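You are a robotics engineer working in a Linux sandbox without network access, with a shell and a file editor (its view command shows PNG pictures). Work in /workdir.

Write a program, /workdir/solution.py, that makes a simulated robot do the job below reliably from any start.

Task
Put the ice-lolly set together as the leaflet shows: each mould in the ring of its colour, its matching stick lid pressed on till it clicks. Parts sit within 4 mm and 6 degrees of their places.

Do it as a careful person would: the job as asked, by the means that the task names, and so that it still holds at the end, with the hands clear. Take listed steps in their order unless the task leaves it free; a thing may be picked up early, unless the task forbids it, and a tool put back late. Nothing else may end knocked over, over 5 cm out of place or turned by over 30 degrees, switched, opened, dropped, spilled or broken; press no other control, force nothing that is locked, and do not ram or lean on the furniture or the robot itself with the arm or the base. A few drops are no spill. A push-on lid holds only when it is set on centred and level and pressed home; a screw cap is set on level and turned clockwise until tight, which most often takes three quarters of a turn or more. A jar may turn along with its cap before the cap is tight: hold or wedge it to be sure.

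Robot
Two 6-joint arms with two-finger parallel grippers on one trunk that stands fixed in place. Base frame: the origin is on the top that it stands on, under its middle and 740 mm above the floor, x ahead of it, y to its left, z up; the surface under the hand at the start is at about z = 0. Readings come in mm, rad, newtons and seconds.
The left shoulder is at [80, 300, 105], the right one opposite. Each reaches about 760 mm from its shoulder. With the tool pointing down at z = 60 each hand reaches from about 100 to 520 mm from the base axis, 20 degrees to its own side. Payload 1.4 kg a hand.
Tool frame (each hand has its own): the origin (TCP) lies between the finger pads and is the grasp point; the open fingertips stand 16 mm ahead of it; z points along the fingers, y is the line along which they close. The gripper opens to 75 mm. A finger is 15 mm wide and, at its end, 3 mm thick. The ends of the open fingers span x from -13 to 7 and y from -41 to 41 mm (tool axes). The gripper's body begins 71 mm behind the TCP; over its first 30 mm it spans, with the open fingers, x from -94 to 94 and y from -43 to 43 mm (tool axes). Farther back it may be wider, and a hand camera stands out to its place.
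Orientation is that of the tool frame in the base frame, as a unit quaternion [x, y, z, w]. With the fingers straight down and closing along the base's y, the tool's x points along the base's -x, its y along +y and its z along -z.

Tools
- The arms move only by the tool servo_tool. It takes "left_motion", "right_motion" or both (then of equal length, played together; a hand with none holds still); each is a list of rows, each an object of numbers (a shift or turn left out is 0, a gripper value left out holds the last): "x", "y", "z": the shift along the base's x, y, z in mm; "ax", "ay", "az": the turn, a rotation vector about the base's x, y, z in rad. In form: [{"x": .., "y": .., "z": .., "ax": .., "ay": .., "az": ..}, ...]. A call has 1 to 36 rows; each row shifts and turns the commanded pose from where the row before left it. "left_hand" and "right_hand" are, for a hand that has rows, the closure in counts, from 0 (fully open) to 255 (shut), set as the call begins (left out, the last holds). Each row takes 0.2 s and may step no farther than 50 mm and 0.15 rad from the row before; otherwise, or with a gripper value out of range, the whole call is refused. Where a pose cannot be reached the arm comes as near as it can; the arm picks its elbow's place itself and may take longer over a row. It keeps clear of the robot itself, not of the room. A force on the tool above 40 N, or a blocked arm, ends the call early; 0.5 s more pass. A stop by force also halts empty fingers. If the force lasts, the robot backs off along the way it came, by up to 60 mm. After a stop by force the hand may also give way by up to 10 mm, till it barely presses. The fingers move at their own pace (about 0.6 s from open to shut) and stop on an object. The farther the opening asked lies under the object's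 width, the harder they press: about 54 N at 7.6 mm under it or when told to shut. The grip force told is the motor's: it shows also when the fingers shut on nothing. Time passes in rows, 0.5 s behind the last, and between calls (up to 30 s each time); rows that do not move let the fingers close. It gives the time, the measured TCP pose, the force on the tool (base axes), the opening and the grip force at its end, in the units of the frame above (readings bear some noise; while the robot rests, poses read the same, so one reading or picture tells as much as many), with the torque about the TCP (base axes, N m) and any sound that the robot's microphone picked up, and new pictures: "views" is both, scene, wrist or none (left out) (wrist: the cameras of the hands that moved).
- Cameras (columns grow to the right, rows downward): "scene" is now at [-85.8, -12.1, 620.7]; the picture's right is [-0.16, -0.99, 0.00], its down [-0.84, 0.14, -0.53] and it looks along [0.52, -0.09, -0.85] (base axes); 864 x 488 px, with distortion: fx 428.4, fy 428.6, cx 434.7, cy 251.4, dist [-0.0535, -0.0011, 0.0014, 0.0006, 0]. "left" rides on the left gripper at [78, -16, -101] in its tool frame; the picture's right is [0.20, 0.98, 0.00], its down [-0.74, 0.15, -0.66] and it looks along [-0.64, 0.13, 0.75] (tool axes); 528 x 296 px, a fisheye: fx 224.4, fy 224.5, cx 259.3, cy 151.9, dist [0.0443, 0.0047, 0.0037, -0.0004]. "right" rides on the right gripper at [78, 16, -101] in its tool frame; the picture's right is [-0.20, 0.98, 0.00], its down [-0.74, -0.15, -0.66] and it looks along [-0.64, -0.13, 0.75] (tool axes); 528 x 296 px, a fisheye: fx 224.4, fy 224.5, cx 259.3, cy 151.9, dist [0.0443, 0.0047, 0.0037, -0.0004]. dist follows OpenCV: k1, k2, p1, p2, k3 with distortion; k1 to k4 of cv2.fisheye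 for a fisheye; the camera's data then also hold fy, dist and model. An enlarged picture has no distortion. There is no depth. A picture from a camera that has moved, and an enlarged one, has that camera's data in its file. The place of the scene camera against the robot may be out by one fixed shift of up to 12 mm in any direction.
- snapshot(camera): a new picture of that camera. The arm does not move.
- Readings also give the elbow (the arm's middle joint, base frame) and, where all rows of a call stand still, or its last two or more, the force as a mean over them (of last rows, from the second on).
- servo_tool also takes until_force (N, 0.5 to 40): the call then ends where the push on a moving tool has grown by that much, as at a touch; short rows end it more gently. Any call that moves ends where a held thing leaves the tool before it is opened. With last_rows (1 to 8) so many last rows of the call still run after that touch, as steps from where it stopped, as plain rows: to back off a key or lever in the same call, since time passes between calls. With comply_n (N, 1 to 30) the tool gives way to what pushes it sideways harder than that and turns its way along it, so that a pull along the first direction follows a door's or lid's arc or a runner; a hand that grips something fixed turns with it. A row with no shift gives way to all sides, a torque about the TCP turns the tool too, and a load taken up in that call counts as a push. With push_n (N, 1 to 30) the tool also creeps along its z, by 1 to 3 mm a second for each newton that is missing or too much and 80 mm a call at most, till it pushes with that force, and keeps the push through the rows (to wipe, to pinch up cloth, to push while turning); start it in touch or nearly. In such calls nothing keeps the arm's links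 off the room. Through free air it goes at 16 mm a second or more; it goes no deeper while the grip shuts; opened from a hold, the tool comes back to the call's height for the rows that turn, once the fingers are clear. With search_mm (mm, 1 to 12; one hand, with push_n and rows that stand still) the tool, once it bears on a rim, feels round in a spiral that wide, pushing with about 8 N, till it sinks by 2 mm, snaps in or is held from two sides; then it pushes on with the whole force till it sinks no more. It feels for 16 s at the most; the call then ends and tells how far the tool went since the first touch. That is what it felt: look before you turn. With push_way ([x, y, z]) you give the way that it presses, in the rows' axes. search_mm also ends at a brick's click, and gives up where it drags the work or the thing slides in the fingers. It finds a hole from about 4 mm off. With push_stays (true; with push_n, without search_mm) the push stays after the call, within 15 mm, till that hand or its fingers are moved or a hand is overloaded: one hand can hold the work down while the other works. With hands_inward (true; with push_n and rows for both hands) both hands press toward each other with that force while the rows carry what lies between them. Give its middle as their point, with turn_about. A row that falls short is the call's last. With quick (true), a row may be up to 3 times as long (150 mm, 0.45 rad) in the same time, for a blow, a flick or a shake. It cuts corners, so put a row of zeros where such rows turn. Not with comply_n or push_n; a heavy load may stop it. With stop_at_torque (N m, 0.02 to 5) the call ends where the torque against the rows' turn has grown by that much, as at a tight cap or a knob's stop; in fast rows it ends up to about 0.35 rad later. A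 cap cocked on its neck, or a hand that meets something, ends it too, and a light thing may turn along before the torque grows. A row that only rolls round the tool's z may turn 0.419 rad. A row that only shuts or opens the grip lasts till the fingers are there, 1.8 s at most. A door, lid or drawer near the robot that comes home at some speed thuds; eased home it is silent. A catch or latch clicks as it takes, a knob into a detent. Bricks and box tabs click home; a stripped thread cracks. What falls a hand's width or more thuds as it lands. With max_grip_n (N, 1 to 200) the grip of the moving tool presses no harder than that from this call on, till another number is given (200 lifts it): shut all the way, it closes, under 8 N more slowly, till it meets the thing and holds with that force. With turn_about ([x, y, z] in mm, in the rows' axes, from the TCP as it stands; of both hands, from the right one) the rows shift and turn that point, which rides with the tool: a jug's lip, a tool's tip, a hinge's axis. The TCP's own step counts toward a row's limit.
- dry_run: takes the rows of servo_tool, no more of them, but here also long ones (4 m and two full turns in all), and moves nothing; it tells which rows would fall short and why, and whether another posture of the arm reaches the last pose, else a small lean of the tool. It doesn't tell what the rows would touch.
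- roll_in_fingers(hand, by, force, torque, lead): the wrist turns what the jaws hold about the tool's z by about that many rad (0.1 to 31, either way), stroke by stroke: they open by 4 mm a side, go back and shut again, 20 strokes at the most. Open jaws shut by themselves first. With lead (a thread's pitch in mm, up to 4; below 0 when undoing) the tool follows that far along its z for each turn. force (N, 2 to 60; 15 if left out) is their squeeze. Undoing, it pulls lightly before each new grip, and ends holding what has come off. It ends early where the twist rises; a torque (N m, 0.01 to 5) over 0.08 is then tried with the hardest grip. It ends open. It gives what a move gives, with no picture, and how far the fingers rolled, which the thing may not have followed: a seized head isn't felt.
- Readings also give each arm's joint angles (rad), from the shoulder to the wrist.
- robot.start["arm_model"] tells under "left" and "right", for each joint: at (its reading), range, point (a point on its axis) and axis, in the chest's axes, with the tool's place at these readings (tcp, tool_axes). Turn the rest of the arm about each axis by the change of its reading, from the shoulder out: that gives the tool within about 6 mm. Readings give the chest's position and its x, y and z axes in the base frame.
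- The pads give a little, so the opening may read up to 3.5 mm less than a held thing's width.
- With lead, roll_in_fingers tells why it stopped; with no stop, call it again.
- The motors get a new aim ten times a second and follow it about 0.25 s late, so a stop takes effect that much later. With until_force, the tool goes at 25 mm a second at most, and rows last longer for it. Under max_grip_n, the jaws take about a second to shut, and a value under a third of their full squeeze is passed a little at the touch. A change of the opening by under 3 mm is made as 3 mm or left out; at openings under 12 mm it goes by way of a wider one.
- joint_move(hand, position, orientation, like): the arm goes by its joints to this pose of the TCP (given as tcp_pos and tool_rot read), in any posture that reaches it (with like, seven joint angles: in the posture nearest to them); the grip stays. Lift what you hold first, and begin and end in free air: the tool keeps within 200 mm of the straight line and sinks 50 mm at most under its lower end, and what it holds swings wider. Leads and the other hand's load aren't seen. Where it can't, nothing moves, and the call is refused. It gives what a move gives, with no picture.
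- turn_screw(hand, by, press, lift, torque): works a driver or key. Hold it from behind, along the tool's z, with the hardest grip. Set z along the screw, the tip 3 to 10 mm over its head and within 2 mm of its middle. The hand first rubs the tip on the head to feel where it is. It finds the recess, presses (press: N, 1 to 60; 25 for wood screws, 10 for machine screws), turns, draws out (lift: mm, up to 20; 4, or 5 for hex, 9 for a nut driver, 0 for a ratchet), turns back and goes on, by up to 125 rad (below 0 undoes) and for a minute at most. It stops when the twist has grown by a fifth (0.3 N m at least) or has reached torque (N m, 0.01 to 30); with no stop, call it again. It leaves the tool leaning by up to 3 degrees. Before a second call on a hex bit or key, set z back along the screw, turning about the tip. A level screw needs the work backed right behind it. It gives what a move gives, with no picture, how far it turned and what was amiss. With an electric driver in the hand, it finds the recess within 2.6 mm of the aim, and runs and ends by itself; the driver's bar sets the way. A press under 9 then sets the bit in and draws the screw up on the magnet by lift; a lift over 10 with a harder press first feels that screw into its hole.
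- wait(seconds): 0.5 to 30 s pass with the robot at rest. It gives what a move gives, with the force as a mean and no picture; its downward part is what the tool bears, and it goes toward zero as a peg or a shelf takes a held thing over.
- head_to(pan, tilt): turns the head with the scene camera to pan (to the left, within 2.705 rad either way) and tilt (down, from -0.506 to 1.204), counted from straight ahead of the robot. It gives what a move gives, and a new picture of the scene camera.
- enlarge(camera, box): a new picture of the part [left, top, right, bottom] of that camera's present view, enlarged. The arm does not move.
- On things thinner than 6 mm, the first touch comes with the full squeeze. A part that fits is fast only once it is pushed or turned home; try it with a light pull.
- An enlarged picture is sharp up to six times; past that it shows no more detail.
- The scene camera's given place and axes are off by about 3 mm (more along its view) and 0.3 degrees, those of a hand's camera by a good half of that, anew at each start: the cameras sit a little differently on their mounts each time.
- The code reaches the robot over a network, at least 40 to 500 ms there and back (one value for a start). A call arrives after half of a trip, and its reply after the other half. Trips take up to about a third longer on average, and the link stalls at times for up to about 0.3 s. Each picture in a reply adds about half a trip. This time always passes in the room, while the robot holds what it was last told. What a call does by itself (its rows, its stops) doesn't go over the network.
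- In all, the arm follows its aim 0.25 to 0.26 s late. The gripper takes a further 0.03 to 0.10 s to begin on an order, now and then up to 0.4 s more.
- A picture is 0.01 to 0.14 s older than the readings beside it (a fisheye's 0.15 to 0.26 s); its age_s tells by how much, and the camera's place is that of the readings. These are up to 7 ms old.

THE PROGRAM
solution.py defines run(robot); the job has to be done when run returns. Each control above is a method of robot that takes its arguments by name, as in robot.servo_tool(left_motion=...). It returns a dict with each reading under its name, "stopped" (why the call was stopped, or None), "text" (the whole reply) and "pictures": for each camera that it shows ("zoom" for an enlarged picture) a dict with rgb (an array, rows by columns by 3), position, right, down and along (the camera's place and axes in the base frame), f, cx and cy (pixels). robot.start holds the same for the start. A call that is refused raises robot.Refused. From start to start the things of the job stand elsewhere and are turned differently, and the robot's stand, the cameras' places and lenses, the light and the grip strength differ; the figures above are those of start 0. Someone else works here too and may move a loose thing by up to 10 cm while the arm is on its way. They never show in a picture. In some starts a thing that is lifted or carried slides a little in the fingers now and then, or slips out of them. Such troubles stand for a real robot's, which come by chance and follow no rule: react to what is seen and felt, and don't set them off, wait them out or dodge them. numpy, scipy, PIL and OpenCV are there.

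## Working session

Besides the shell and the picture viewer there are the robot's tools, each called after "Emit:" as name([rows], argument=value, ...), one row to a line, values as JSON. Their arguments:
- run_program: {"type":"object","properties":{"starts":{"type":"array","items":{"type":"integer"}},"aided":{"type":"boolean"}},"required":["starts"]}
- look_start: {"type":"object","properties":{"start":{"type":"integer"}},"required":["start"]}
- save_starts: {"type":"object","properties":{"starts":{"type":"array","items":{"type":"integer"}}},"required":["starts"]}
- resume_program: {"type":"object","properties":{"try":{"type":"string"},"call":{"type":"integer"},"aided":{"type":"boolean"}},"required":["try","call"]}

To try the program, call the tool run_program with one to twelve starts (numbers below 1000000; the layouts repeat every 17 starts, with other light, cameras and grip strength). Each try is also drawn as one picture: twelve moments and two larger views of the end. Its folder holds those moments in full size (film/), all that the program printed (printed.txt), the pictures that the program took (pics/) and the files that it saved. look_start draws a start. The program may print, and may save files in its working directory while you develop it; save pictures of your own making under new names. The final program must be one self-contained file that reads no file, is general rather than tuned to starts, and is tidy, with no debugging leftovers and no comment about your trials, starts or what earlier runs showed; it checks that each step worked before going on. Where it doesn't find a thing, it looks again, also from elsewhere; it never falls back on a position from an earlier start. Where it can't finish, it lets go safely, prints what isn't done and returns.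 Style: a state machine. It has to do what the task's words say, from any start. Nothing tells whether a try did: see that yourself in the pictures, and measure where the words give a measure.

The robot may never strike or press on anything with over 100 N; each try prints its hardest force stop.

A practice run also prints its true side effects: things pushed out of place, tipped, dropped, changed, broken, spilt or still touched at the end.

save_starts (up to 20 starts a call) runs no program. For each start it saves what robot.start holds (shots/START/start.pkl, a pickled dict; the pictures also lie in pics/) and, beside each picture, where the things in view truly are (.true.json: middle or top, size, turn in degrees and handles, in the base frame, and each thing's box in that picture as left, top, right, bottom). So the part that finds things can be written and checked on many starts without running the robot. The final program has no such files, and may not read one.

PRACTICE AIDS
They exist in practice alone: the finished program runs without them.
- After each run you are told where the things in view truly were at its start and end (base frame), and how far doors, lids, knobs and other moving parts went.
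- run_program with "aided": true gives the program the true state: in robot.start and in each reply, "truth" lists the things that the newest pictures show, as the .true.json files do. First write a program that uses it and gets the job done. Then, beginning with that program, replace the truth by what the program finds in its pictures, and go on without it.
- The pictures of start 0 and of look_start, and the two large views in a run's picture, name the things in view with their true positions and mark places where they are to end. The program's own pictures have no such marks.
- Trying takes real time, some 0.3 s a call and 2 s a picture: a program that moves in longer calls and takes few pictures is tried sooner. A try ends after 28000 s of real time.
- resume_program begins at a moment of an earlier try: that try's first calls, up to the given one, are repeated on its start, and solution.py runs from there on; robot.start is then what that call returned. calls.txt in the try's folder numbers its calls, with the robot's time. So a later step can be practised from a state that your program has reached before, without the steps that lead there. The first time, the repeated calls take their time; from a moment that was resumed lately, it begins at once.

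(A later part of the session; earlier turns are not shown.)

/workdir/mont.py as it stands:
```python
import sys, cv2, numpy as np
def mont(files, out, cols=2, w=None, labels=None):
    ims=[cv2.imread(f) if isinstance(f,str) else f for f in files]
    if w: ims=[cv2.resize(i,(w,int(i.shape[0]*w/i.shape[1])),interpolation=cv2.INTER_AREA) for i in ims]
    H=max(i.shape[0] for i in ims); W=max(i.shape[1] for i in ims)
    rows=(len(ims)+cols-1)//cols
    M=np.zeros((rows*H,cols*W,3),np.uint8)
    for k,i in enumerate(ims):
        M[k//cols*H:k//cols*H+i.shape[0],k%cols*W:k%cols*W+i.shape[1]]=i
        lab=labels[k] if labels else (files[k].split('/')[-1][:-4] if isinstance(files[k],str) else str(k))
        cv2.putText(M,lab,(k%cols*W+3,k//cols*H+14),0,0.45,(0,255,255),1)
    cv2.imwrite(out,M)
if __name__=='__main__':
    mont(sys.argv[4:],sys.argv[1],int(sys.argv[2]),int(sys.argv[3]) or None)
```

View /workdir/v/a.png

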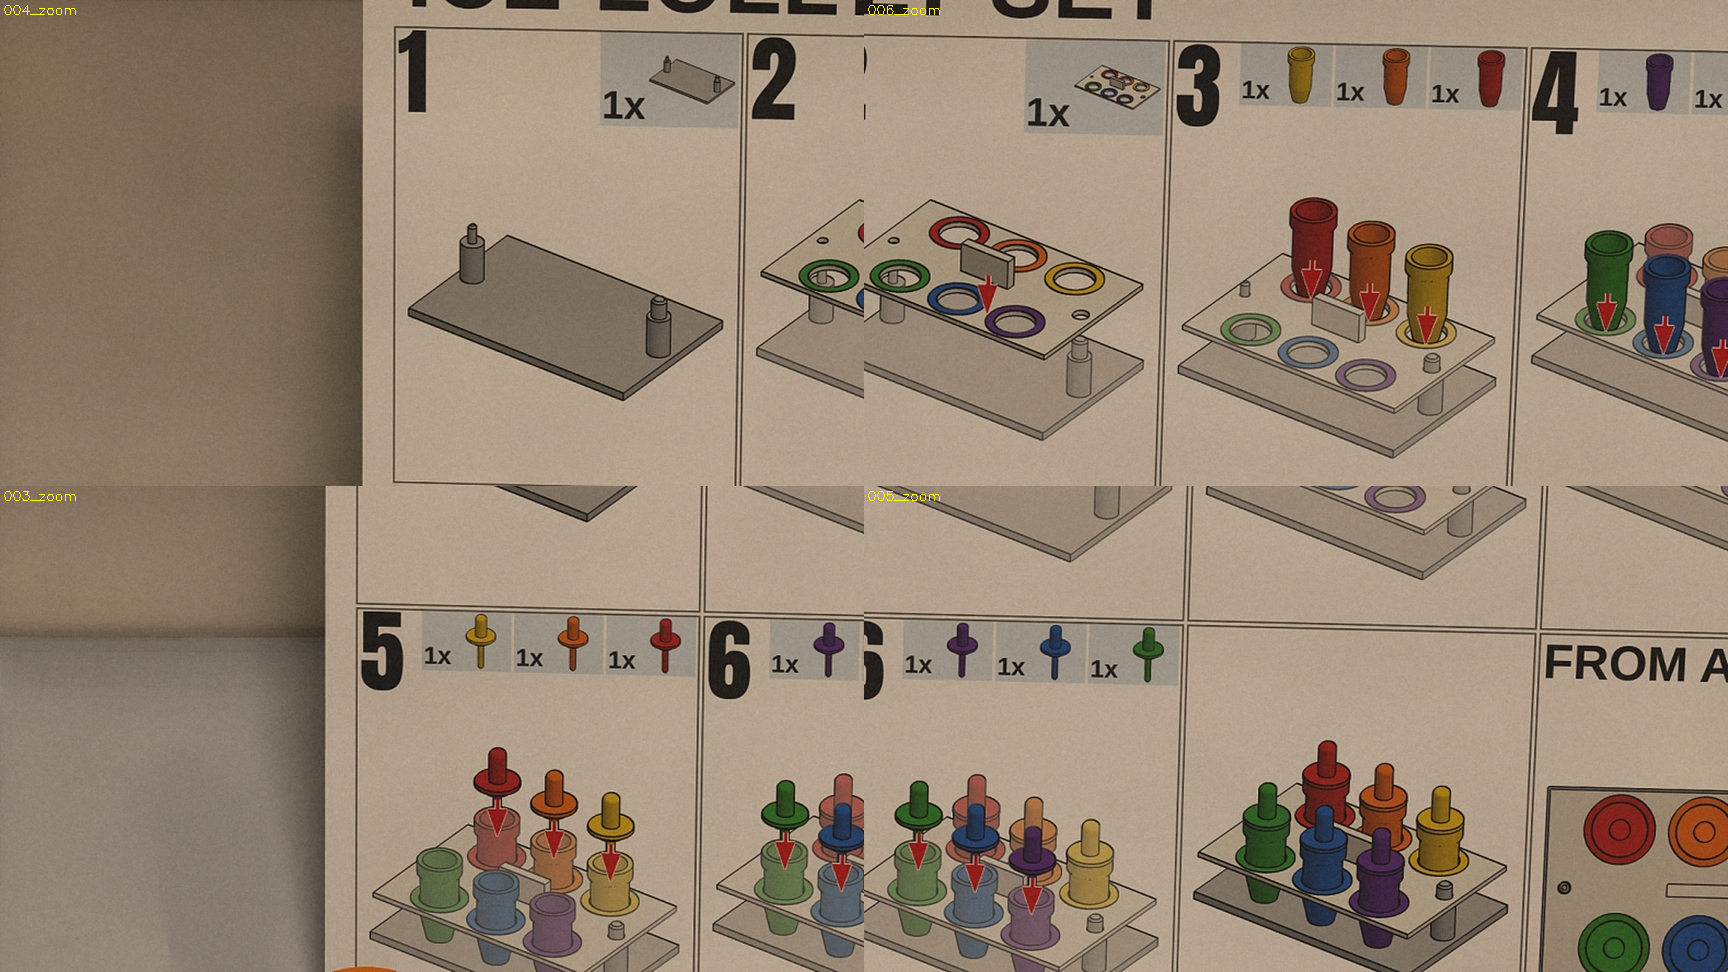

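View /workdir/v/b.png

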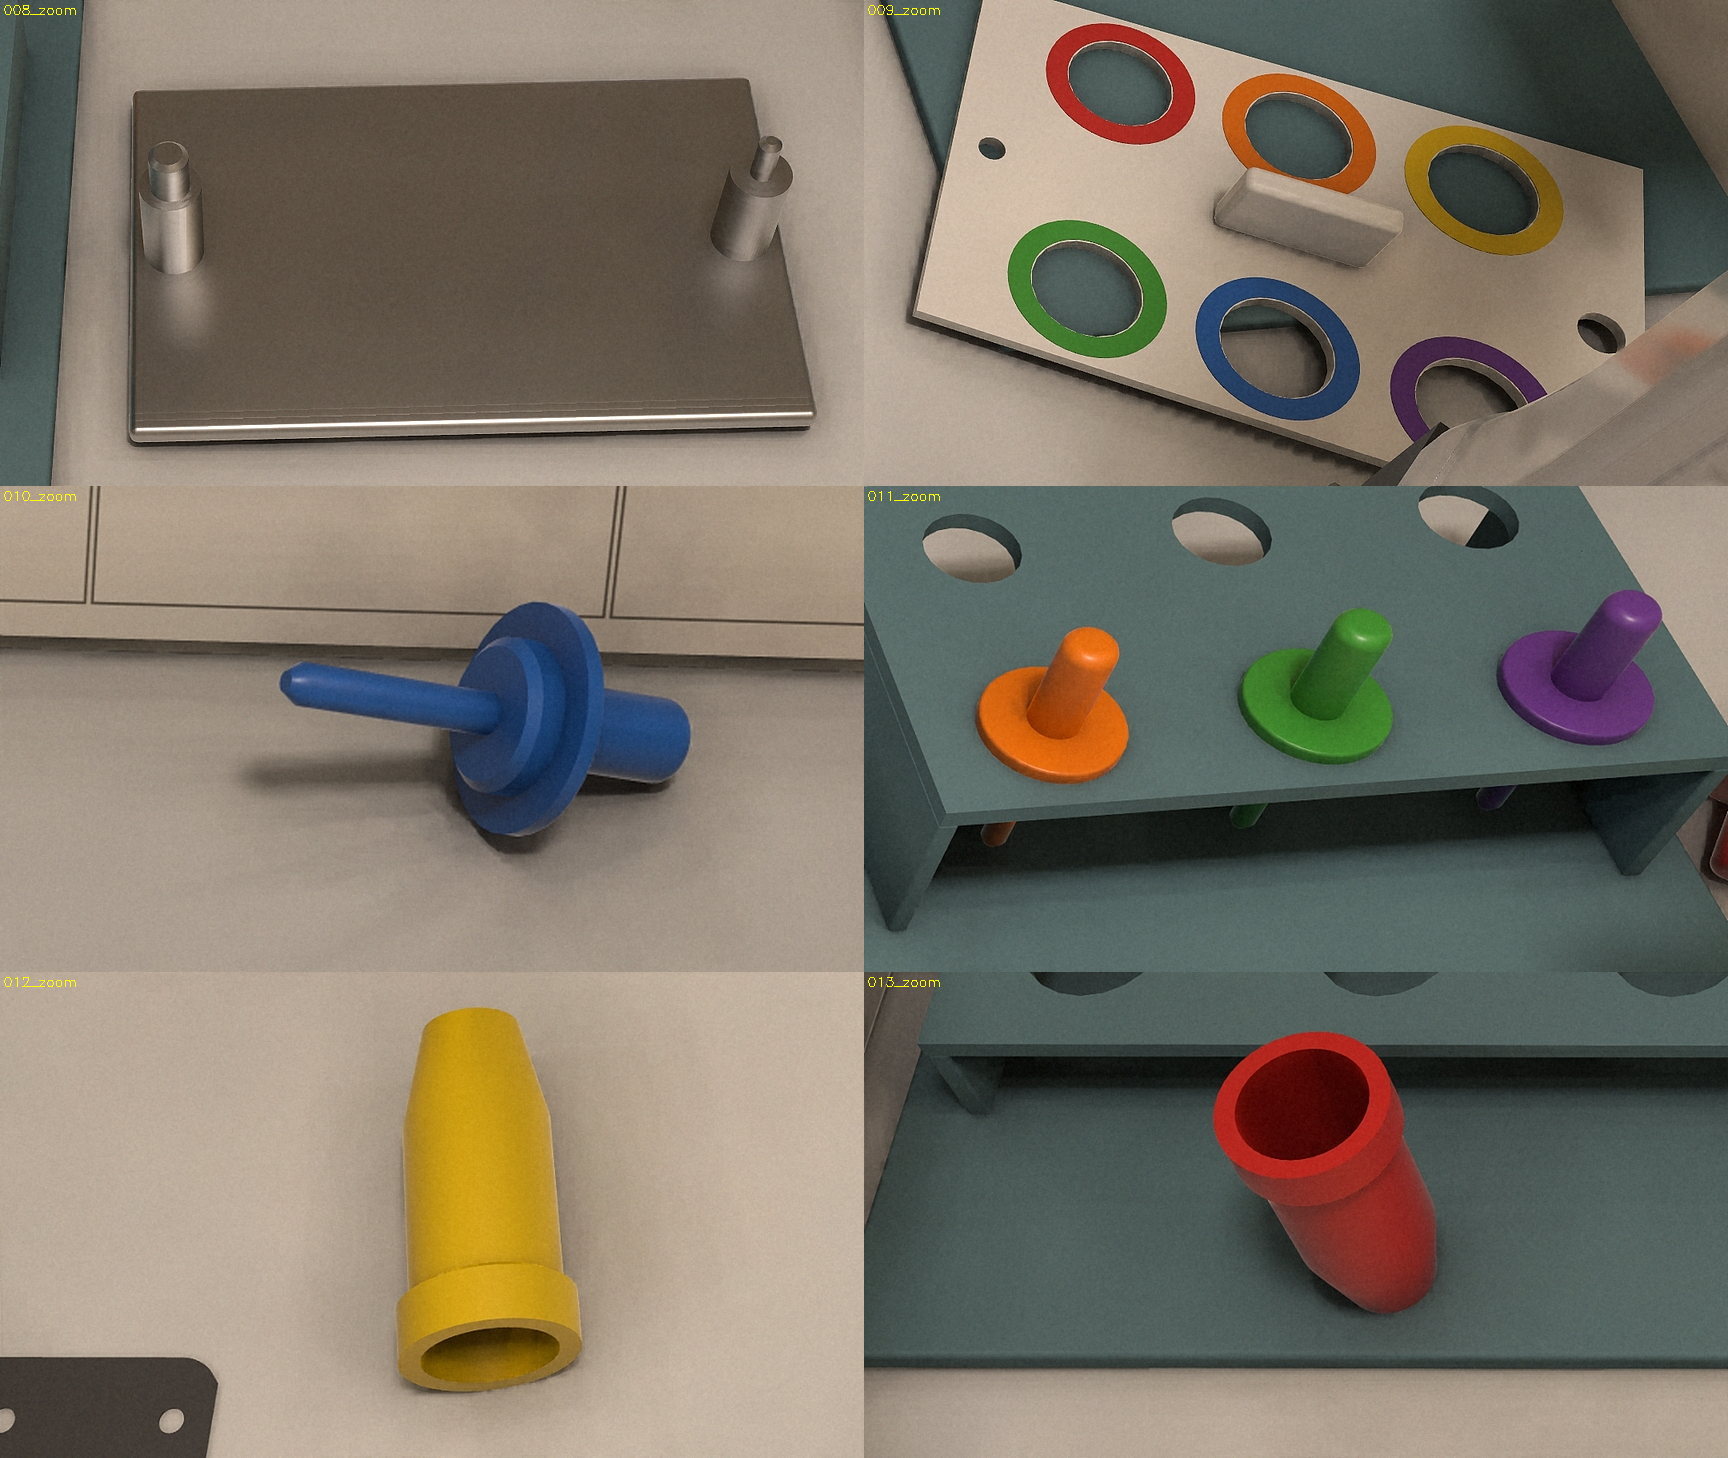

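```bash
cd /workdir
cat > solution.py <<'EOF'
import numpy as np, time, os, sys, pickle
from scipy.spatial.transform import Rotation as Ro
def run(robot):
    print(os.getcwd(), os.listdir('.'), os.path.exists('/workdir/mont.py'), sys.version, os.cpu_count())
    S=robot.start
    cmd={h:[np.array(S[h+'_tcp_pos']),Ro.from_quat(S[h+'_tool_rot'])] for h in ('left','right')}
    def go(h,p,R,**k):
        p0,R0=cmd[h]; d=np.array(p)-p0; w=(R*R0.inv()).as_rotvec()
        n=int(max(1,np.ceil(np.linalg.norm(d)/30),np.ceil(np.linalg.norm(w)/0.12)))
        rows=[dict(zip(('x','y','z','ax','ay','az'),map(float,np.r_[d,w]/n)))]*n
        t=time.time()
        r=robot.servo_tool(**{h+'_motion':rows},**k)
        cmd[h]=[np.array(p,float),R]
        print(h,'n',n,'dt %.2f'%(time.time()-t),'t',r['time'],'err',np.round(np.array(r[h+'_tcp_pos'])-p,1),np.round(np.degrees((Ro.from_quat(r[h+'_tool_rot'])*R.inv()).as_rotvec()),1),r['stopped'],r[h+'_ft_force'])
        return r
    D=Ro.from_quat([0,1,0,0])
    r=robot.head_to(pan=0.0, tilt=0.9)
    p=r['pictures']['scene']
    def z(P,w):
        d=np.array(P)-p['position']
        u,v=p['cx']+p['f']*(d@p['right'])/(d@p['along']), p['cy']+p['f']*(d@p['down'])/(d@p['along'])
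        t=time.time()
        r=robot.enlarge(camera='scene', box=[int(u-w),int(v-w*0.8),int(u+w),int(v+w*0.8)])
        print('zoom dt',time.time()-t, r['pictures']['zoom']['rgb'].shape)
    r=go('right',[228,-500,230],D); print(r['text'])
    go('right',[300,-100,230],D)
    go('right',[300,-100,230],D)
    z([320,-100,300],120)
    r=go('right',[300,-100,230],Ro.from_rotvec([0,0,np.pi/2])*D,views='wrist'); print(r['text'])
    z([320,-100,300],120)
    go('right',[300,-100,230],Ro.from_rotvec([0,0,np.pi/2])*D,right_hand=255,views='wrist')
    z([320,-100,300],120)
    go('right',[300,-100,230],D,views='wrist')
    z([320,-100,300],120)
    t=time.time();r=robot.enlarge(camera='right', box=[200,100,330,260]);print(time.time()-t,r['pictures']['zoom']['rgb'].shape)
    t=time.time();r=robot.snapshot(camera='right');print(time.time()-t, r.keys())
    P=np.array([300,-100,230.])
    for ax in range(3):
        for s in [1]*6+[-1]*12+[1]*6:
            P[ax]+=s
            go('right',P.copy(),D)
    r=robot.dry_run(right_motion=[dict(x=400)]); print(r['text'])
EOF
```

```text
(no output)
```

Emit:
run_program(starts=[0])

```text
start 0: the program ran to its end; ended at 83 s after 86 calls; force stops 0; side effects: none; picture: runs/003_start0/film.png
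truly, at the start (base frame, mm): steel lolly stand middle [353.0, -59.0, 34.0], turned 92.0 degrees; white rack plate middle [246.0, -367.0, 25.0], turned -111.0 degrees; green lolly mould middle [490.0, 233.0, 51.0], turned -99.0 degrees; purple lolly mould middle [415.0, 225.0, 51.0], turned -90.0 degrees; orange lolly mould middle [503.0, 124.0, 51.0], turned 50.0 degrees; yellow lolly mould middle [131.0, 140.0, 19.0], turned 90.0 degrees; red lolly mould middle [245.0, 219.0, 51.0], turned 163.0 degrees; blue lolly mould middle [498.0, 307.0, 51.0], turned -89.0 degrees; blue stick lid middle [526.0, -132.0, 24.0], turned -152.0 degrees; yellow stick lid middle [555.0, -363.0, 24.0], turned -26.0 degrees; red stick lid middle [441.0, -552.0, 24.0], turned -120.0 degrees; orange stick lid middle [414.0, -301.0, 56.0], turned -85.0 degrees; green stick lid middle [421.0, -381.0, 56.0], turned -85.0 degrees; purple stick lid middle [429.0, -460.0, 56.0], turned -85.0 degrees; left mould board middle [375.0, 225.0, 22.0], turned -90.0 degrees; small teal t-shirt middle [369.0, 449.0, 43.0], its own corners (two of the hem, then the upper outer ends) [[363.0, 514.0, 5.0], [372.0, 456.0, 5.0], [263.0, 413.0, 5.0], [444.0, 502.0, 5.0]], the middle of its top edge [347.0, 403.0, 12.0], 16% lying open
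truly, at the end (base frame, mm): steel lolly stand middle [353.0, -59.0, 34.0], turned 92.0 degrees; white rack plate middle [246.0, -367.0, 25.0], turned -111.0 degrees; green lolly mould middle [490.0, 233.0, 51.0], turned -99.0 degrees; purple lolly mould middle [415.0, 225.0, 51.0], turned -90.0 degrees; orange lolly mould middle [503.0, 124.0, 51.0], turned 50.0 degrees; yellow lolly mould middle [131.0, 140.0, 19.0], turned 90.0 degrees; red lolly mould middle [245.0, 219.0, 51.0], turned 163.0 degrees; blue lolly mould middle [498.0, 307.0, 51.0], turned -89.0 degrees; blue stick lid middle [526.0, -132.0, 24.0], turned -152.0 degrees; yellow stick lid middle [555.0, -363.0, 24.0], turned -26.0 degrees; red stick lid middle [441.0, -552.0, 24.0], turned -120.0 degrees; orange stick lid middle [414.0, -301.0, 56.0], turned -85.0 degrees; green stick lid middle [421.0, -381.0, 56.0], turned -85.0 degrees; purple stick lid middle [429.0, -460.0, 56.0], turned -85.0 degrees; left mould board middle [375.0, 225.0, 22.0], turned -90.0 degrees; small teal t-shirt middle [369.0, 449.0, 43.0], its own corners (two of the hem, then the upper outer ends) [[363.0, 514.0, 5.0], [372.0, 456.0, 5.0], [263.0, 413.0, 5.0], [444.0, 502.0, 5.0]], the middle of its top edge [347.0, 403.0, 12.0], 16% lying open
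 -52.9] [ 0.1 -0.1  0. ] None [-0.8, -0.2, -1.0]
right n 1 dt 0.33 t 59.8 err [-12.5 -58.5 -52.6] [ 0.2 -0.2  0.2] None [-0.4, -0.7, -1.2]
right n 1 dt 0.34 t 60.7 err [-12.7 -58.1 -52.2] [ 0.2 -0.3  0.2] None [-0.7, -0.1, -0.7]
right n 1 dt 0.35 t 61.6 err [-12.7 -58.  -53.1] [ 0.2 -0.3  0.1] None [-1.1, 0.2, -0.9]
right n 1 dt 0.64 t 62.5 err [-12.6 -58.1 -54. ] [ 0.2 -0.3  0.1] None [-1.2, -1.3, 0.0]
right n 1 dt 0.31 t 63.4 err [-12.5 -58.1 -55. ] [ 0.2 -0.3  0.1] None [-0.8, 0.0, -0.5]
right n 1 dt 0.34 t 64.3 err [-12.4 -58.2 -55.9] [ 0.2 -0.3  0.1] None [0.0, -1.1, -0.6]
right n 1 dt 0.33 t 65.2 err [-12.3 -58.2 -56.9] [ 0.2 -0.3  0.1] None [0.3, -0.8, -0.4]
right n 1 dt 0.30 t 66.2 err [-11.5 -58.3 -57.3] [ 0.3 -0.5  0. ] None [-0.5, -0.5, -1.2]
right n 1 dt 0.41 t 67.0 err [-11.6 -58.1 -56.3] [ 0.3 -0.5  0. ] None [-0.2, -0.2, -0.2]
right n 1 dt 0.71 t 67.9 err [-11.5 -58.1 -55.3] [ 0.3 -0.5  0. ] None [-0.5, -1.2, 0.4]
right n 1 dt 0.31 t 68.8 err [-11.5 -58.5 -54.5] [ 0.3 -0.5 -0.1] None [0.2, -0.4, 0.9]
right n 1 dt 0.32 t 69.7 err [-12.6 -58.6 -54.6] [ 0.2 -0.2  0. ] None [0.1, 0.1, 0.7]
right n 1 dt 0.33 t 70.7 err [-13.2 -58.9 -54.8] [0.1 0.  0. ] None [0.4, 0.3, 0.6]
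right n 1 dt 0.32 t 71.6 err [-12.9 -58.7 -54.9] [0.1 0.  0. ] None [1.1, -0.5, 0.6]
right n 1 dt 0.32 t 72.5 err [-12.6 -58.8 -55.2] [ 0.1  0.  -0.1] None [0.6, 0.6, 0.5]
right n 1 dt 0.71 t 73.3 err [-12.8 -58.4 -54.6] [0.1 0.  0.1] None [0.4, 0.8, 1.3]
right n 1 dt 0.29 t 74.2 err [-12.4 -58.5 -55.1] [0.1 0.  0. ] None [0.9, 0.0, 1.2]
right n 1 dt 0.32 t 75.1 err [-12.7 -58.9 -55. ] [0.  0.1 0. ] None [1.3, 0.7, 1.1]
right n 1 dt 0.37 t 76.2 err [-12.5 -59.1 -54.8] [ 0.   0.1 -0.1] None [0.8, -0.1, 0.3]
right n 1 dt 0.33 t 77.1 err [-12.8 -58.6 -55.2] [0.  0.1 0. ] None [1.2, 0.5, 1.6]
right n 1 dt 0.35 t 78.1 err [-12.3 -58.1 -55.7] [0.1 0.  0.1] None [-1.0, -0.7, 0.0]
right n 1 dt 0.65 t 79.0 err [-12.2 -58.4 -56.6] [ 0.1 -0.1  0. ] None [-0.3, 0.1, -1.2]
right n 1 dt 0.32 t 79.9 err [-11.4 -57.9 -56.6] [ 0.2 -0.3  0. ] None [-0.9, -0.2, -0.4]
right n 1 dt 0.33 t 80.8 err [-10.8 -57.2 -56.5] [ 0.5 -0.6  0.1] None [-0.9, -0.4, -0.7]
right n 1 dt 0.31 t 81.7 err [-10.1 -57.3 -55.5] [ 0.5 -0.7  0. ] None [-0.8, -0.6, -0.5]
right n 1 dt 0.32 t 82.6 err [-11.  -57.3 -56.2] [ 0.5 -0.6  0. ] None [-0.2, -1.0, -0.9]
right hand would fall short: row 1 (row 1: joint 4 at its end (1 is at the shoulder); short by 371.0 mm and 0.0 rad; no clear posture reaches the last pose from here)
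```

Emit:
save_starts(starts=[17,18,19,20,29,34,1000])

```text
shots/17: start.pkl, pics/000_scene.true.json, pics/000_right.true.json, pics/000_left.true.json
shots/18: start.pkl, pics/000_scene.true.json, pics/000_right.true.json, pics/000_left.true.json
shots/19: start.pkl, pics/000_scene.true.json, pics/000_right.true.json, pics/000_left.true.json
shots/20: start.pkl, pics/000_scene.true.json, pics/000_right.true.json, pics/000_left.true.json
shots/29: start.pkl, pics/000_scene.true.json, pics/000_right.true.json, pics/000_left.true.json
shots/34: start.pkl, pics/000_scene.true.json, pics/000_right.true.json, pics/000_left.true.json
shots/1000: start.pkl, pics/000_scene.true.json, pics/000_right.true.json, pics/000_left.true.json
```

```bash
cd /workdir; head -c 5000 runs/003_start0/printed.txt | grep -v '^left_\|^chest'; ls runs/003_start0/pics | grep png; python3 - <<'EOF'
import json
for a,b in ((0,17),(1,18),(12,29),(0,34),(14,1000)):
    A=json.load(open(f'shots/{a}/pics/000_scene.true.json'))['things']
    B=json.load(open(f'shots/{b}/pics/000_scene.true.json'))['things']
    print(a,b,[ [int(x-y) for x,y in zip(o['centre'],p['centre'])] for o,p in zip(A,B)])
EOF
```

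```text
/workdir/runs/003_start0 ['.link', 'solution.py', 'printed.txt', 'pics'] True 3.13.15 (main, Aug  5 2026, 12:25:43) [GCC 15.3.0] 2
right n 4 dt 0.50 t 2.6 err [  0.9  -0.5 -53.1] [-0.6 -0.1 -0.5] None [-0.2, -0.2, -0.5]
time: 2.6
right_tcp_pos: [228.9, -500.5, 176.9]
right_tool_rot: [0.004, 1.0, -0.005, 0.001]
right_ft_force: [-0.2, -0.2, -0.5]
right_torque: [0.0, -0.03, -0.03]
right_finger_gap: 74.9
right_finger_force: 0.0
right_joint angles: [-0.752, 0.089, 0.0, 1.527, 1.518, 1.578, -0.744]
right_elbow: [92.0, -330.0, 368.1]
right hand out of reach, approached as far as the arm can: row 3 (row 3: joint 4 at its end (1 is at the shoulder); short by 26.0 mm and 0.0 rad)
right joints allow a turn about the tool's z of: [2.967, -1.222]
head pan, tilt: [0.002, 0.899]
right n 14 dt 1.12 t 5.9 err [-13.8 -59.2 -53.3] [0.2 0.1 0.3] None [-2.6, -0.1, -1.0]
right n 1 dt 0.30 t 6.9 err [-13.8 -59.  -53.3] [0.2 0.1 0.3] None [-2.0, -0.9, -1.2]
zoom dt 1.4300756454467773 (486, 864, 3)
right n 14 dt 1.95 t 10.8 err [-11.6 -57.5 -52.4] [ 0.2  0.2 -1.8] None [0.9, 0.7, 0.9]
time: 10.8
right_tcp_pos: [288.4, -157.5, 177.6]
right_tool_rot: [-0.696, 0.718, 0.002, 0.0]
right_ft_force: [0.9, 0.7, 0.9]
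right_torque: [0.01, -0.01, 0.0]
right_finger_gap: 74.9
right_finger_force: 0.2
right_joint angles: [0.679, 0.11, 0.0, 1.499, 1.532, 1.566, -0.86]
right_elbow: [97.8, -268.9, 366.9]
right joints allow a turn about the tool's z of: [0.349, -1.047]
head pan, tilt: [0.002, 0.899]
zoom dt 0.7302892208099365 (486, 864, 3)
right n 1 dt 0.88 t 12.5 err [-10.9 -57.5 -52.4] [ 0.2  0.2 -0.8] None [-0.7, -0.3, -0.8]
zoom dt 1.2070140838623047 (486, 864, 3)
right n 14 dt 1.80 t 16.3 err [-11.5 -58.5 -53.4] [0.1 0.  1.3] None [1.4, 0.6, 0.7]
zoom dt 0.7909209728240967 (486, 864, 3)
0.6534631252288818 (528, 528, 3)
0.5740697383880615 dict_keys(['stopped', 'text', 'taken', 'pictures'])
right n 1 dt 0.39 t 18.1 err [-12.7 -58.4 -53.6] [0.1 0.1 0.5] None [0.5, 0.7, -0.5]
right n 1 dt 0.66 t 19.0 err [-13.1 -58.8 -53.5] [0.1 0.  0.3] None [-0.9, -1.0, -0.1]
right n 1 dt 0.30 t 19.9 err [-13.4 -59.  -53.2] [ 0.2 -0.1  0.2] None [-1.3, -0.6, -0.6]
right n 1 dt 0.30 t 20.8 err [-14.3 -59.  -53.1] [ 0.2 -0.1  0.2] None [-1.8, -0.5, -0.7]
right n 1 dt 0.32 t 21.7 err [-14.  -58.9 -52.8] [ 0.2 -0.2  0.1] None [-1.2, -1.1, -1.8]
right n 1 dt 0.30 t 22.6 err [-13.5 -58.5 -52.8] [ 0.2 -0.2  0. ] None [-0.7, 0.2, -0.6]
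right n 1 dt 0.30 t 23.5 err [-12.5 -58.5 -52.8] [ 0.2 -0.2  0. ] None [-0.7, -1.0, -1.2]
right n 1 dt 0.73 t 24.4 err [-12.5 -58.4 -53.5] [ 0.2 -0.1  0.1] None [1.1, 0.9, 0.3]
right n 1 dt 0.36 t 25.3 err [-12.1 -58.2 -53.7] [0.1 0.  0.2] None [0.8, 0.6, 0.6]
right n 1 dt 0.33 t 26.2 err [-12.3 -58.3 -53.8] [0.1 0.1 0.3] None [1.6, 0.5, 1.3]
right n 1 dt 0.30 t 27.1 err [-11.5 -58.3 -53.3] [ 0.2 -0.1  0.2] None [0.8, 0.3, 2.1]
right n 1 dt 0.42 t 28.0 err [-11.4 -58.8 -53.5] [0.1 0.  0.2] None [1.4, 1.3, 0.4]
right n 1 dt 0.34 t 28.9 err [-11.  -58.7 -53. ] [ 0.2 -0.1  0.2] None [1.1, 0.4, 0.3]
right n 1 dt 0.68 t 29.8 err [-11.8 -59.1 -52.9] [0.1 0.  0.2] None [1.1, 0.0, 1.2]
right n 1 dt 0.30 t 30.6 err [-11.7 -58.3 -53.5] [0.1 0.  0.2] None [1.8, 1.7, 2.2]
right n 1 dt 0.31 t 31.5 err [-11.8 -58.8 -53.5] [0.1 0.1 0.1] None [1.3, 1.6, -0.3]
right n 1 dt 0.34 t 32.5 err [-12.  -58.2 -52.9] [0.1 0.  0.1] None [1.0, 0.6, 0.7]
right n 1 dt 0.32 t 33.4 err [-12.7 -58.9 -53.2] [0.1 0.1 0.1] None [0.7, 0.8, 0.8]
right n 1 dt 0.38 t 34.4 err [-13.  -58.5 -52.7] [ 0.1 -0.1  0.1] None [-0.5, 0.1, -0.4]
right n 1 dt 0.90 t 35.4 err [-13.6 -59.  -52.7] [0.1 0.  0. ] None [-0.8, -0.6, -1.5]
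right n 1 dt 0.33 t 36.3 err [-13.3 -58.8 -52.3] [ 0.2 -0.1 -0.1] None [-0.9, -0.2, -1.4]
right n 1 dt 0.32 t 37.2 err [-13.  -58.6 -52.2] [ 0.2 -0.2 -0.2] None [-0.9, -0.3, -1.2]
right n 1 dt 0.31 t 38.1 err [-13.1 -58.7 -52.8] [ 0.1 -0.1 -0.3] None [-1.2, -1.0, 0.3]
right n 1 dt 0.30 t 39.0 err [-12.8 -58.2 -52.5] [ 0.2 -0.2 -0.3] None [-1.7, 0.2, -0.6]
right n 1 dt 0.34 t 40.0 err [-12.5 -58.3 -52.2] [ 0.2 -0.3 -0.2] None [-0.7, 0.1, -0.4]
right n 1 dt 0.73 t 40.9 err [-13.  -58.8 -52.4] [ 0.2 -0.2 -0.1] None [-0.1, 0.4, -0.8]
right n 1 dt 0.33 t 41.8 err [-13.3 -59.3 -52.4] [ 0.2 -0.2  0. ] None
000_left.png
000_right.png
000_scene.png
001_scene.png
006_zoom.png
007_right.png
008_zoom.png
009_right.png
011_zoom.png
012_right.png
013_zoom.png
014_zoom.png
015_right.png
0 17 [[0, 0, 0], [0, 0, 0], [0, 0, 0], [0, 0, 0], [0, 0, 0], [0, 0, 0], [0, 0, 0], [0, 0, 0], [0, 0, 0], [0, 0, 0], [0, 0, 0], [0, 0, 0], [0, 0, 0], [0, 0, 0], [0, 0, 0], [0, 0, 0]]
1 18 [[0, 0, 0], [0, 0, 0], [0, 0, 0], [0, 0, 0], [0, 0, 0], [0, 0, 0], [0, 0, 0], [0, 0, 0], [0, 0, 0], [0, 0, 0], [0, 0, 0], [0, 0, 0], [0, 0, 0], [0, 0, 0], [0, 0, 0], [0, 0, 0]]
12 29 [[0, 0, 0], [0, 0, 0], [0, 0, 0], [0, 0, 0], [0, 0, 0], [0, 0, 0], [0, 0, 0], [0, 0, 0], [0, 0, 0], [0, 0, 0], [0, 0, 0], [0, 0, 0], [0, 0, 0], [0, 0, 0], [0, 0, 0], [0, 0, 0]]
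0 34 [[0, 0, 0], [0, 0, 0], [0, 0, 0], [0, 0, 0], [0, 0, 0], [0, 0, 0], [0, 0, 0], [0, 0, 0], [0, 0, 0], [0, 0, 0], [0, 0, 0], [0, 0, 0], [0, 0, 0], [0, 0, 0], [0, 0, 0], [0, 0, 0]]
14 1000 [[0, 0, 0], [0, 0, 0], [0, 0, 0], [0, 0, 0], [0, 0, 0], [0, 0, 0], [0, 0, 0], [0, 0, 0], [0, 0, 0], [0, 0, 0], [0, 0, 0], [0, 0, 0], [0, 0, 0], [0, 0, 0], [0, 0, 0], [0, 0, 0]]
```

```bash
cd /workdir; P=runs/003_start0/pics; python3 mont.py v/a.png 2 0 $P/006_zoom.png $P/008_zoom.png $P/011_zoom.png $P/013_zoom.png;  python3 mont.py v/b.png 2 0 $P/007_right.png $P/009_right.png $P/012_right.png $P/014_zoom.png; cat $P/014_zoom.json; echo; cat $P/012_right.json; tail -80 runs/003_start0/printed.txt | head -52 | tail -30 | cut -c20-75
```

```text
{"position": [210.0, -143.2, 278.3], "right": [0.1923, 0.9813, 0.0028], "down": [0.7409, -0.1472, 0.6552], "along": [0.6434, -0.124, -0.7555], "f": 681.3, "cx": 243.7, "cy": 164.8, "age_s": 0.194}
{"position": [210.2, -144.7, 278.3], "right": [0.1783, 0.984, 0.0034], "down": [0.7423, -0.1368, 0.6559], "along": [0.6459, -0.1143, -0.7548], "f": 224.4, "cx": 259.3, "cy": 151.9, "fy": 224.5, "dist": [0.0443, 0.0047, 0.0037, -0.0004], "model": "fisheye", "age_s": 0.19} 31.5 err [-11.8 -58.8 -53.5] [0.1 0.1 0.1] None [1.3, 1
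 32.5 err [-12.  -58.2 -52.9] [0.1 0.  0.1] None [1.0, 0
 33.4 err [-12.7 -58.9 -53.2] [0.1 0.1 0.1] None [0.7, 0
 34.4 err [-13.  -58.5 -52.7] [ 0.1 -0.1  0.1] None [-0.
 35.4 err [-13.6 -59.  -52.7] [0.1 0.  0. ] None [-0.8, 
 36.3 err [-13.3 -58.8 -52.3] [ 0.2 -0.1 -0.1] None [-0.
 37.2 err [-13.  -58.6 -52.2] [ 0.2 -0.2 -0.2] None [-0.
 38.1 err [-13.1 -58.7 -52.8] [ 0.1 -0.1 -0.3] None [-1.
 39.0 err [-12.8 -58.2 -52.5] [ 0.2 -0.2 -0.3] None [-1.
 40.0 err [-12.5 -58.3 -52.2] [ 0.2 -0.3 -0.2] None [-0.
 40.9 err [-13.  -58.8 -52.4] [ 0.2 -0.2 -0.1] None [-0.
 41.8 err [-13.3 -59.3 -52.4] [ 0.2 -0.2  0. ] None [0.1
 42.7 err [-14.  -58.9 -52.7] [ 0.2 -0.2  0.2] None [-0.
 43.7 err [-14.1 -58.8 -53.3] [0.1 0.  0.2] None [-0.6, 
 44.6 err [-13.9 -59.5 -53. ] [ 0.2 -0.1  0.2] None [-1.
 45.5 err [-13.8 -58.5 -53. ] [ 0.2 -0.1  0.2] None [-0.
 46.4 err [-13.  -57.4 -52.6] [ 0.2 -0.2  0.1] None [-1.
 47.3 err [-12.6 -57.6 -52.6] [ 0.2 -0.2 -0.1] None [-0.
 48.2 err [-12.5 -56.9 -52.5] [ 0.2 -0.2 -0.2] None [-0.
 49.0 err [-12.5 -57.2 -53.3] [ 0.1 -0.1 -0.5] None [0.4
 49.9 err [-12.2 -57.3 -53.5] [ 0.1  0.  -0.6] None [1.8
 50.8 err [-12.2 -56.3 -53.5] [ 0.1  0.  -0.6] None [0.8
 51.7 err [-12.2 -56.9 -53.5] [ 0.1  0.  -0.6] None [0.4
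 52.6 err [-12.4 -57.4 -53.7] [ 0.1  0.  -0.6] None [0.9
 53.5 err [-12.  -57.1 -53.1] [ 0.1 -0.1 -0.6] None [0.7
 54.4 err [-12.1 -57.4 -53.2] [ 0.1  0.  -0.6] None [1.8
 55.3 err [-12.2 -57.8 -53.5] [ 0.1  0.  -0.6] None [0.8
 56.2 err [-12.5 -58.4 -53.6] [ 0.   0.  -0.5] None [1.3
 57.1 err [-13.1 -58.7 -53.5] [ 0.1  0.  -0.3] None [-1.
 58.0 err [-13.1 -59.3 -53.6] [ 0.1  0.  -0.2] None [-1.
```

View /workdir/v/a.png

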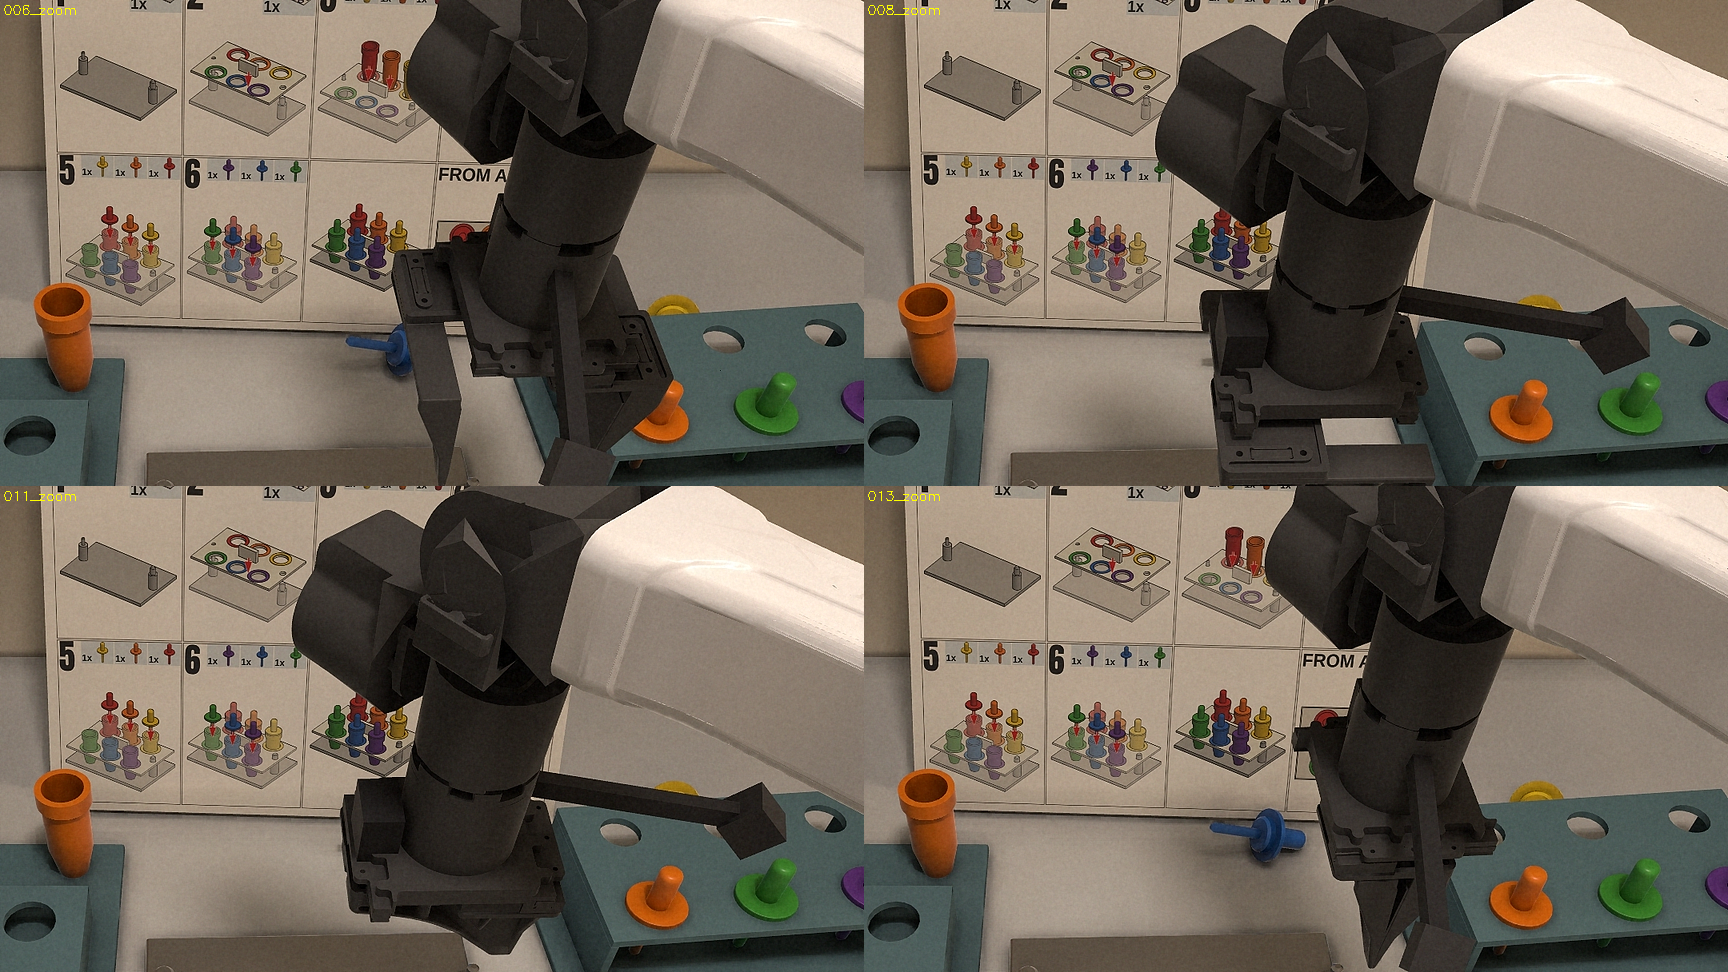

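View /workdir/v/b.png

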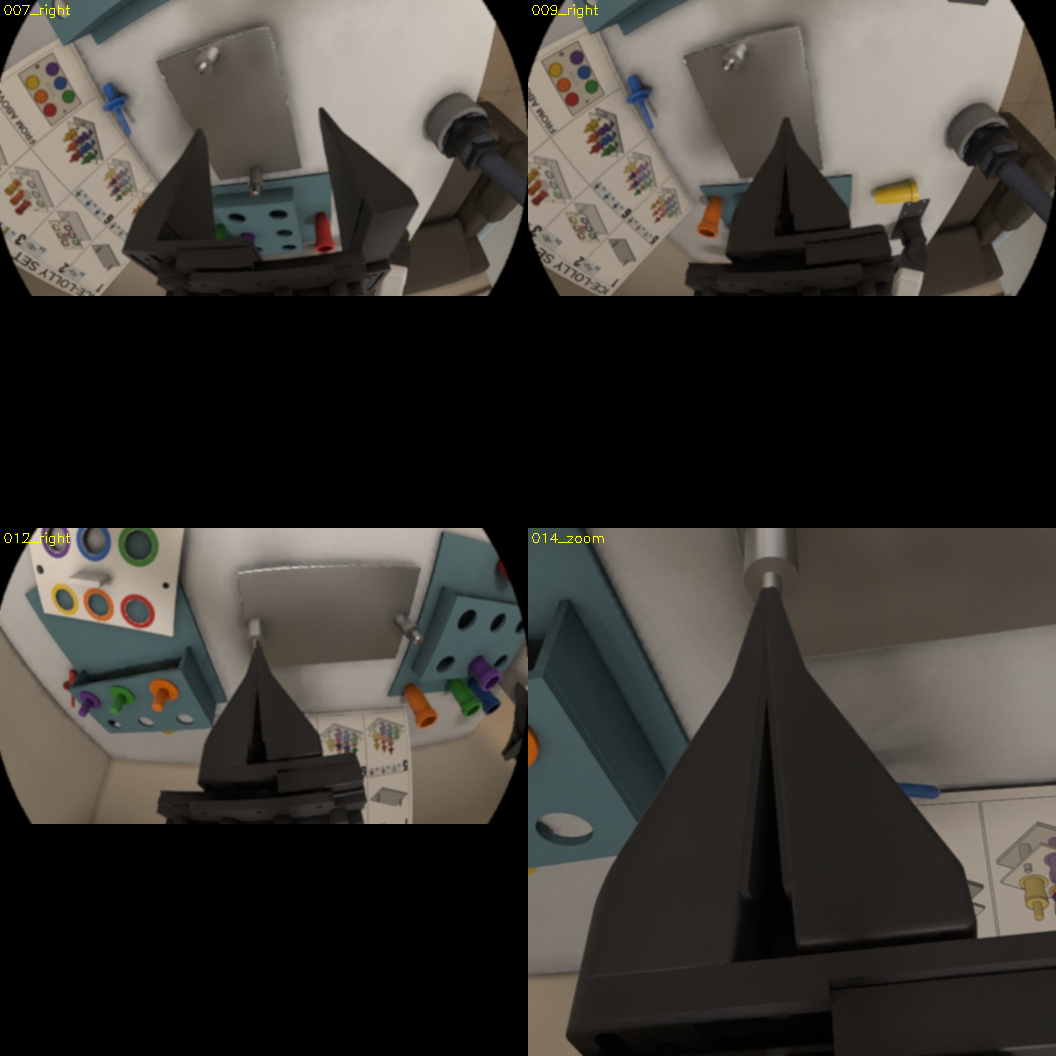

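```bash
cd /workdir; cat > dv.py <<'EOF'
import json, cv2, numpy as np
def load(path):
    path=path[:-4] if path.endswith('.png') else path
    c=json.load(open(path+'.json'))
    for k in ('position','right','down','along'): c[k]=np.array(c[k],float)
    c['rgb']=cv2.imread(path+'.png')[:,:,::-1].copy()
    return c
def proj(c,P):
    d=np.asarray(P,float)-c['position']
    x,y,z=d@c['right'],d@c['down'],d@c['along']
    m=c.get('model')
    if m=='fisheye':
        r=np.hypot(x,y)+1e-9; t=np.arctan2(r,z); k=c['dist']
        s=t*(1+k[0]*t**2+k[1]*t**4+k[2]*t**6+k[3]*t**8)/r; x,y=x*s,y*s
    else:
        x,y=x/z,y/z
        if m:
            k=c['dist']; r=x*x+y*y; s=1+k[0]*r+k[1]*r*r+k[4]*r**3
            x,y=x*s+2*k[2]*x*y+k[3]*(r+2*x*x),y*s+k[2]*(r+2*y*y)+2*k[3]*x*y
    return np.stack([c['cx']+c['f']*x,c['cy']+c.get('fy',c['f'])*y],-1)
def rect(c,o,ex,ey,w,h,s):
    X,Y=np.meshgrid((np.arange(int(w*s))+.5)/s-w/2,(np.arange(int(h*s))+.5)/s-h/2)
    uv=proj(c,np.array(o)+X[...,None]*np.array(ex)-Y[...,None]*np.array(ey)).astype(np.float32)
    return cv2.remap(c['rgb'],uv[...,0],uv[...,1],cv2.INTER_CUBIC)
def grid(im,w,h,s,step=10):
    im=im.copy()
    for x in range(-(int(w/2)//step)*step,int(w/2)+1,step):
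        u=int((x+w/2)*s); cv2.line(im,(u,0),(u,8),(255,255,0),1); cv2.putText(im,str(x),(u-10,20),0,0.35,(255,255,0),1)
        for y in range(-(int(h/2)//step)*step,int(h/2)+1,step):
            v=int((h/2-y)*s); cv2.circle(im,(u,v),1,(0,255,255),-1)
    for y in range(-(int(h/2)//step)*step,int(h/2)+1,step):
        v=int((h/2-y)*s); cv2.putText(im,str(y),(2,v+4),0,0.35,(255,255,0),1)
    return im
def save(f,rgb): cv2.imwrite(f,np.ascontiguousarray(rgb[:,:,::-1]))
EOF
python3 - <<'EOF'
from dv import *
c=load('runs/002_start0/pics/009_zoom')
a=np.radians(-111); ex=[np.cos(a),np.sin(a),0]; ey=[-np.sin(a),np.cos(a),0]
im=rect(c,[246,-367,14],ex,ey,270,190,5)
save('v/a.png',grid(im,270,190,5))
EOF
```

```text
(no output)
```

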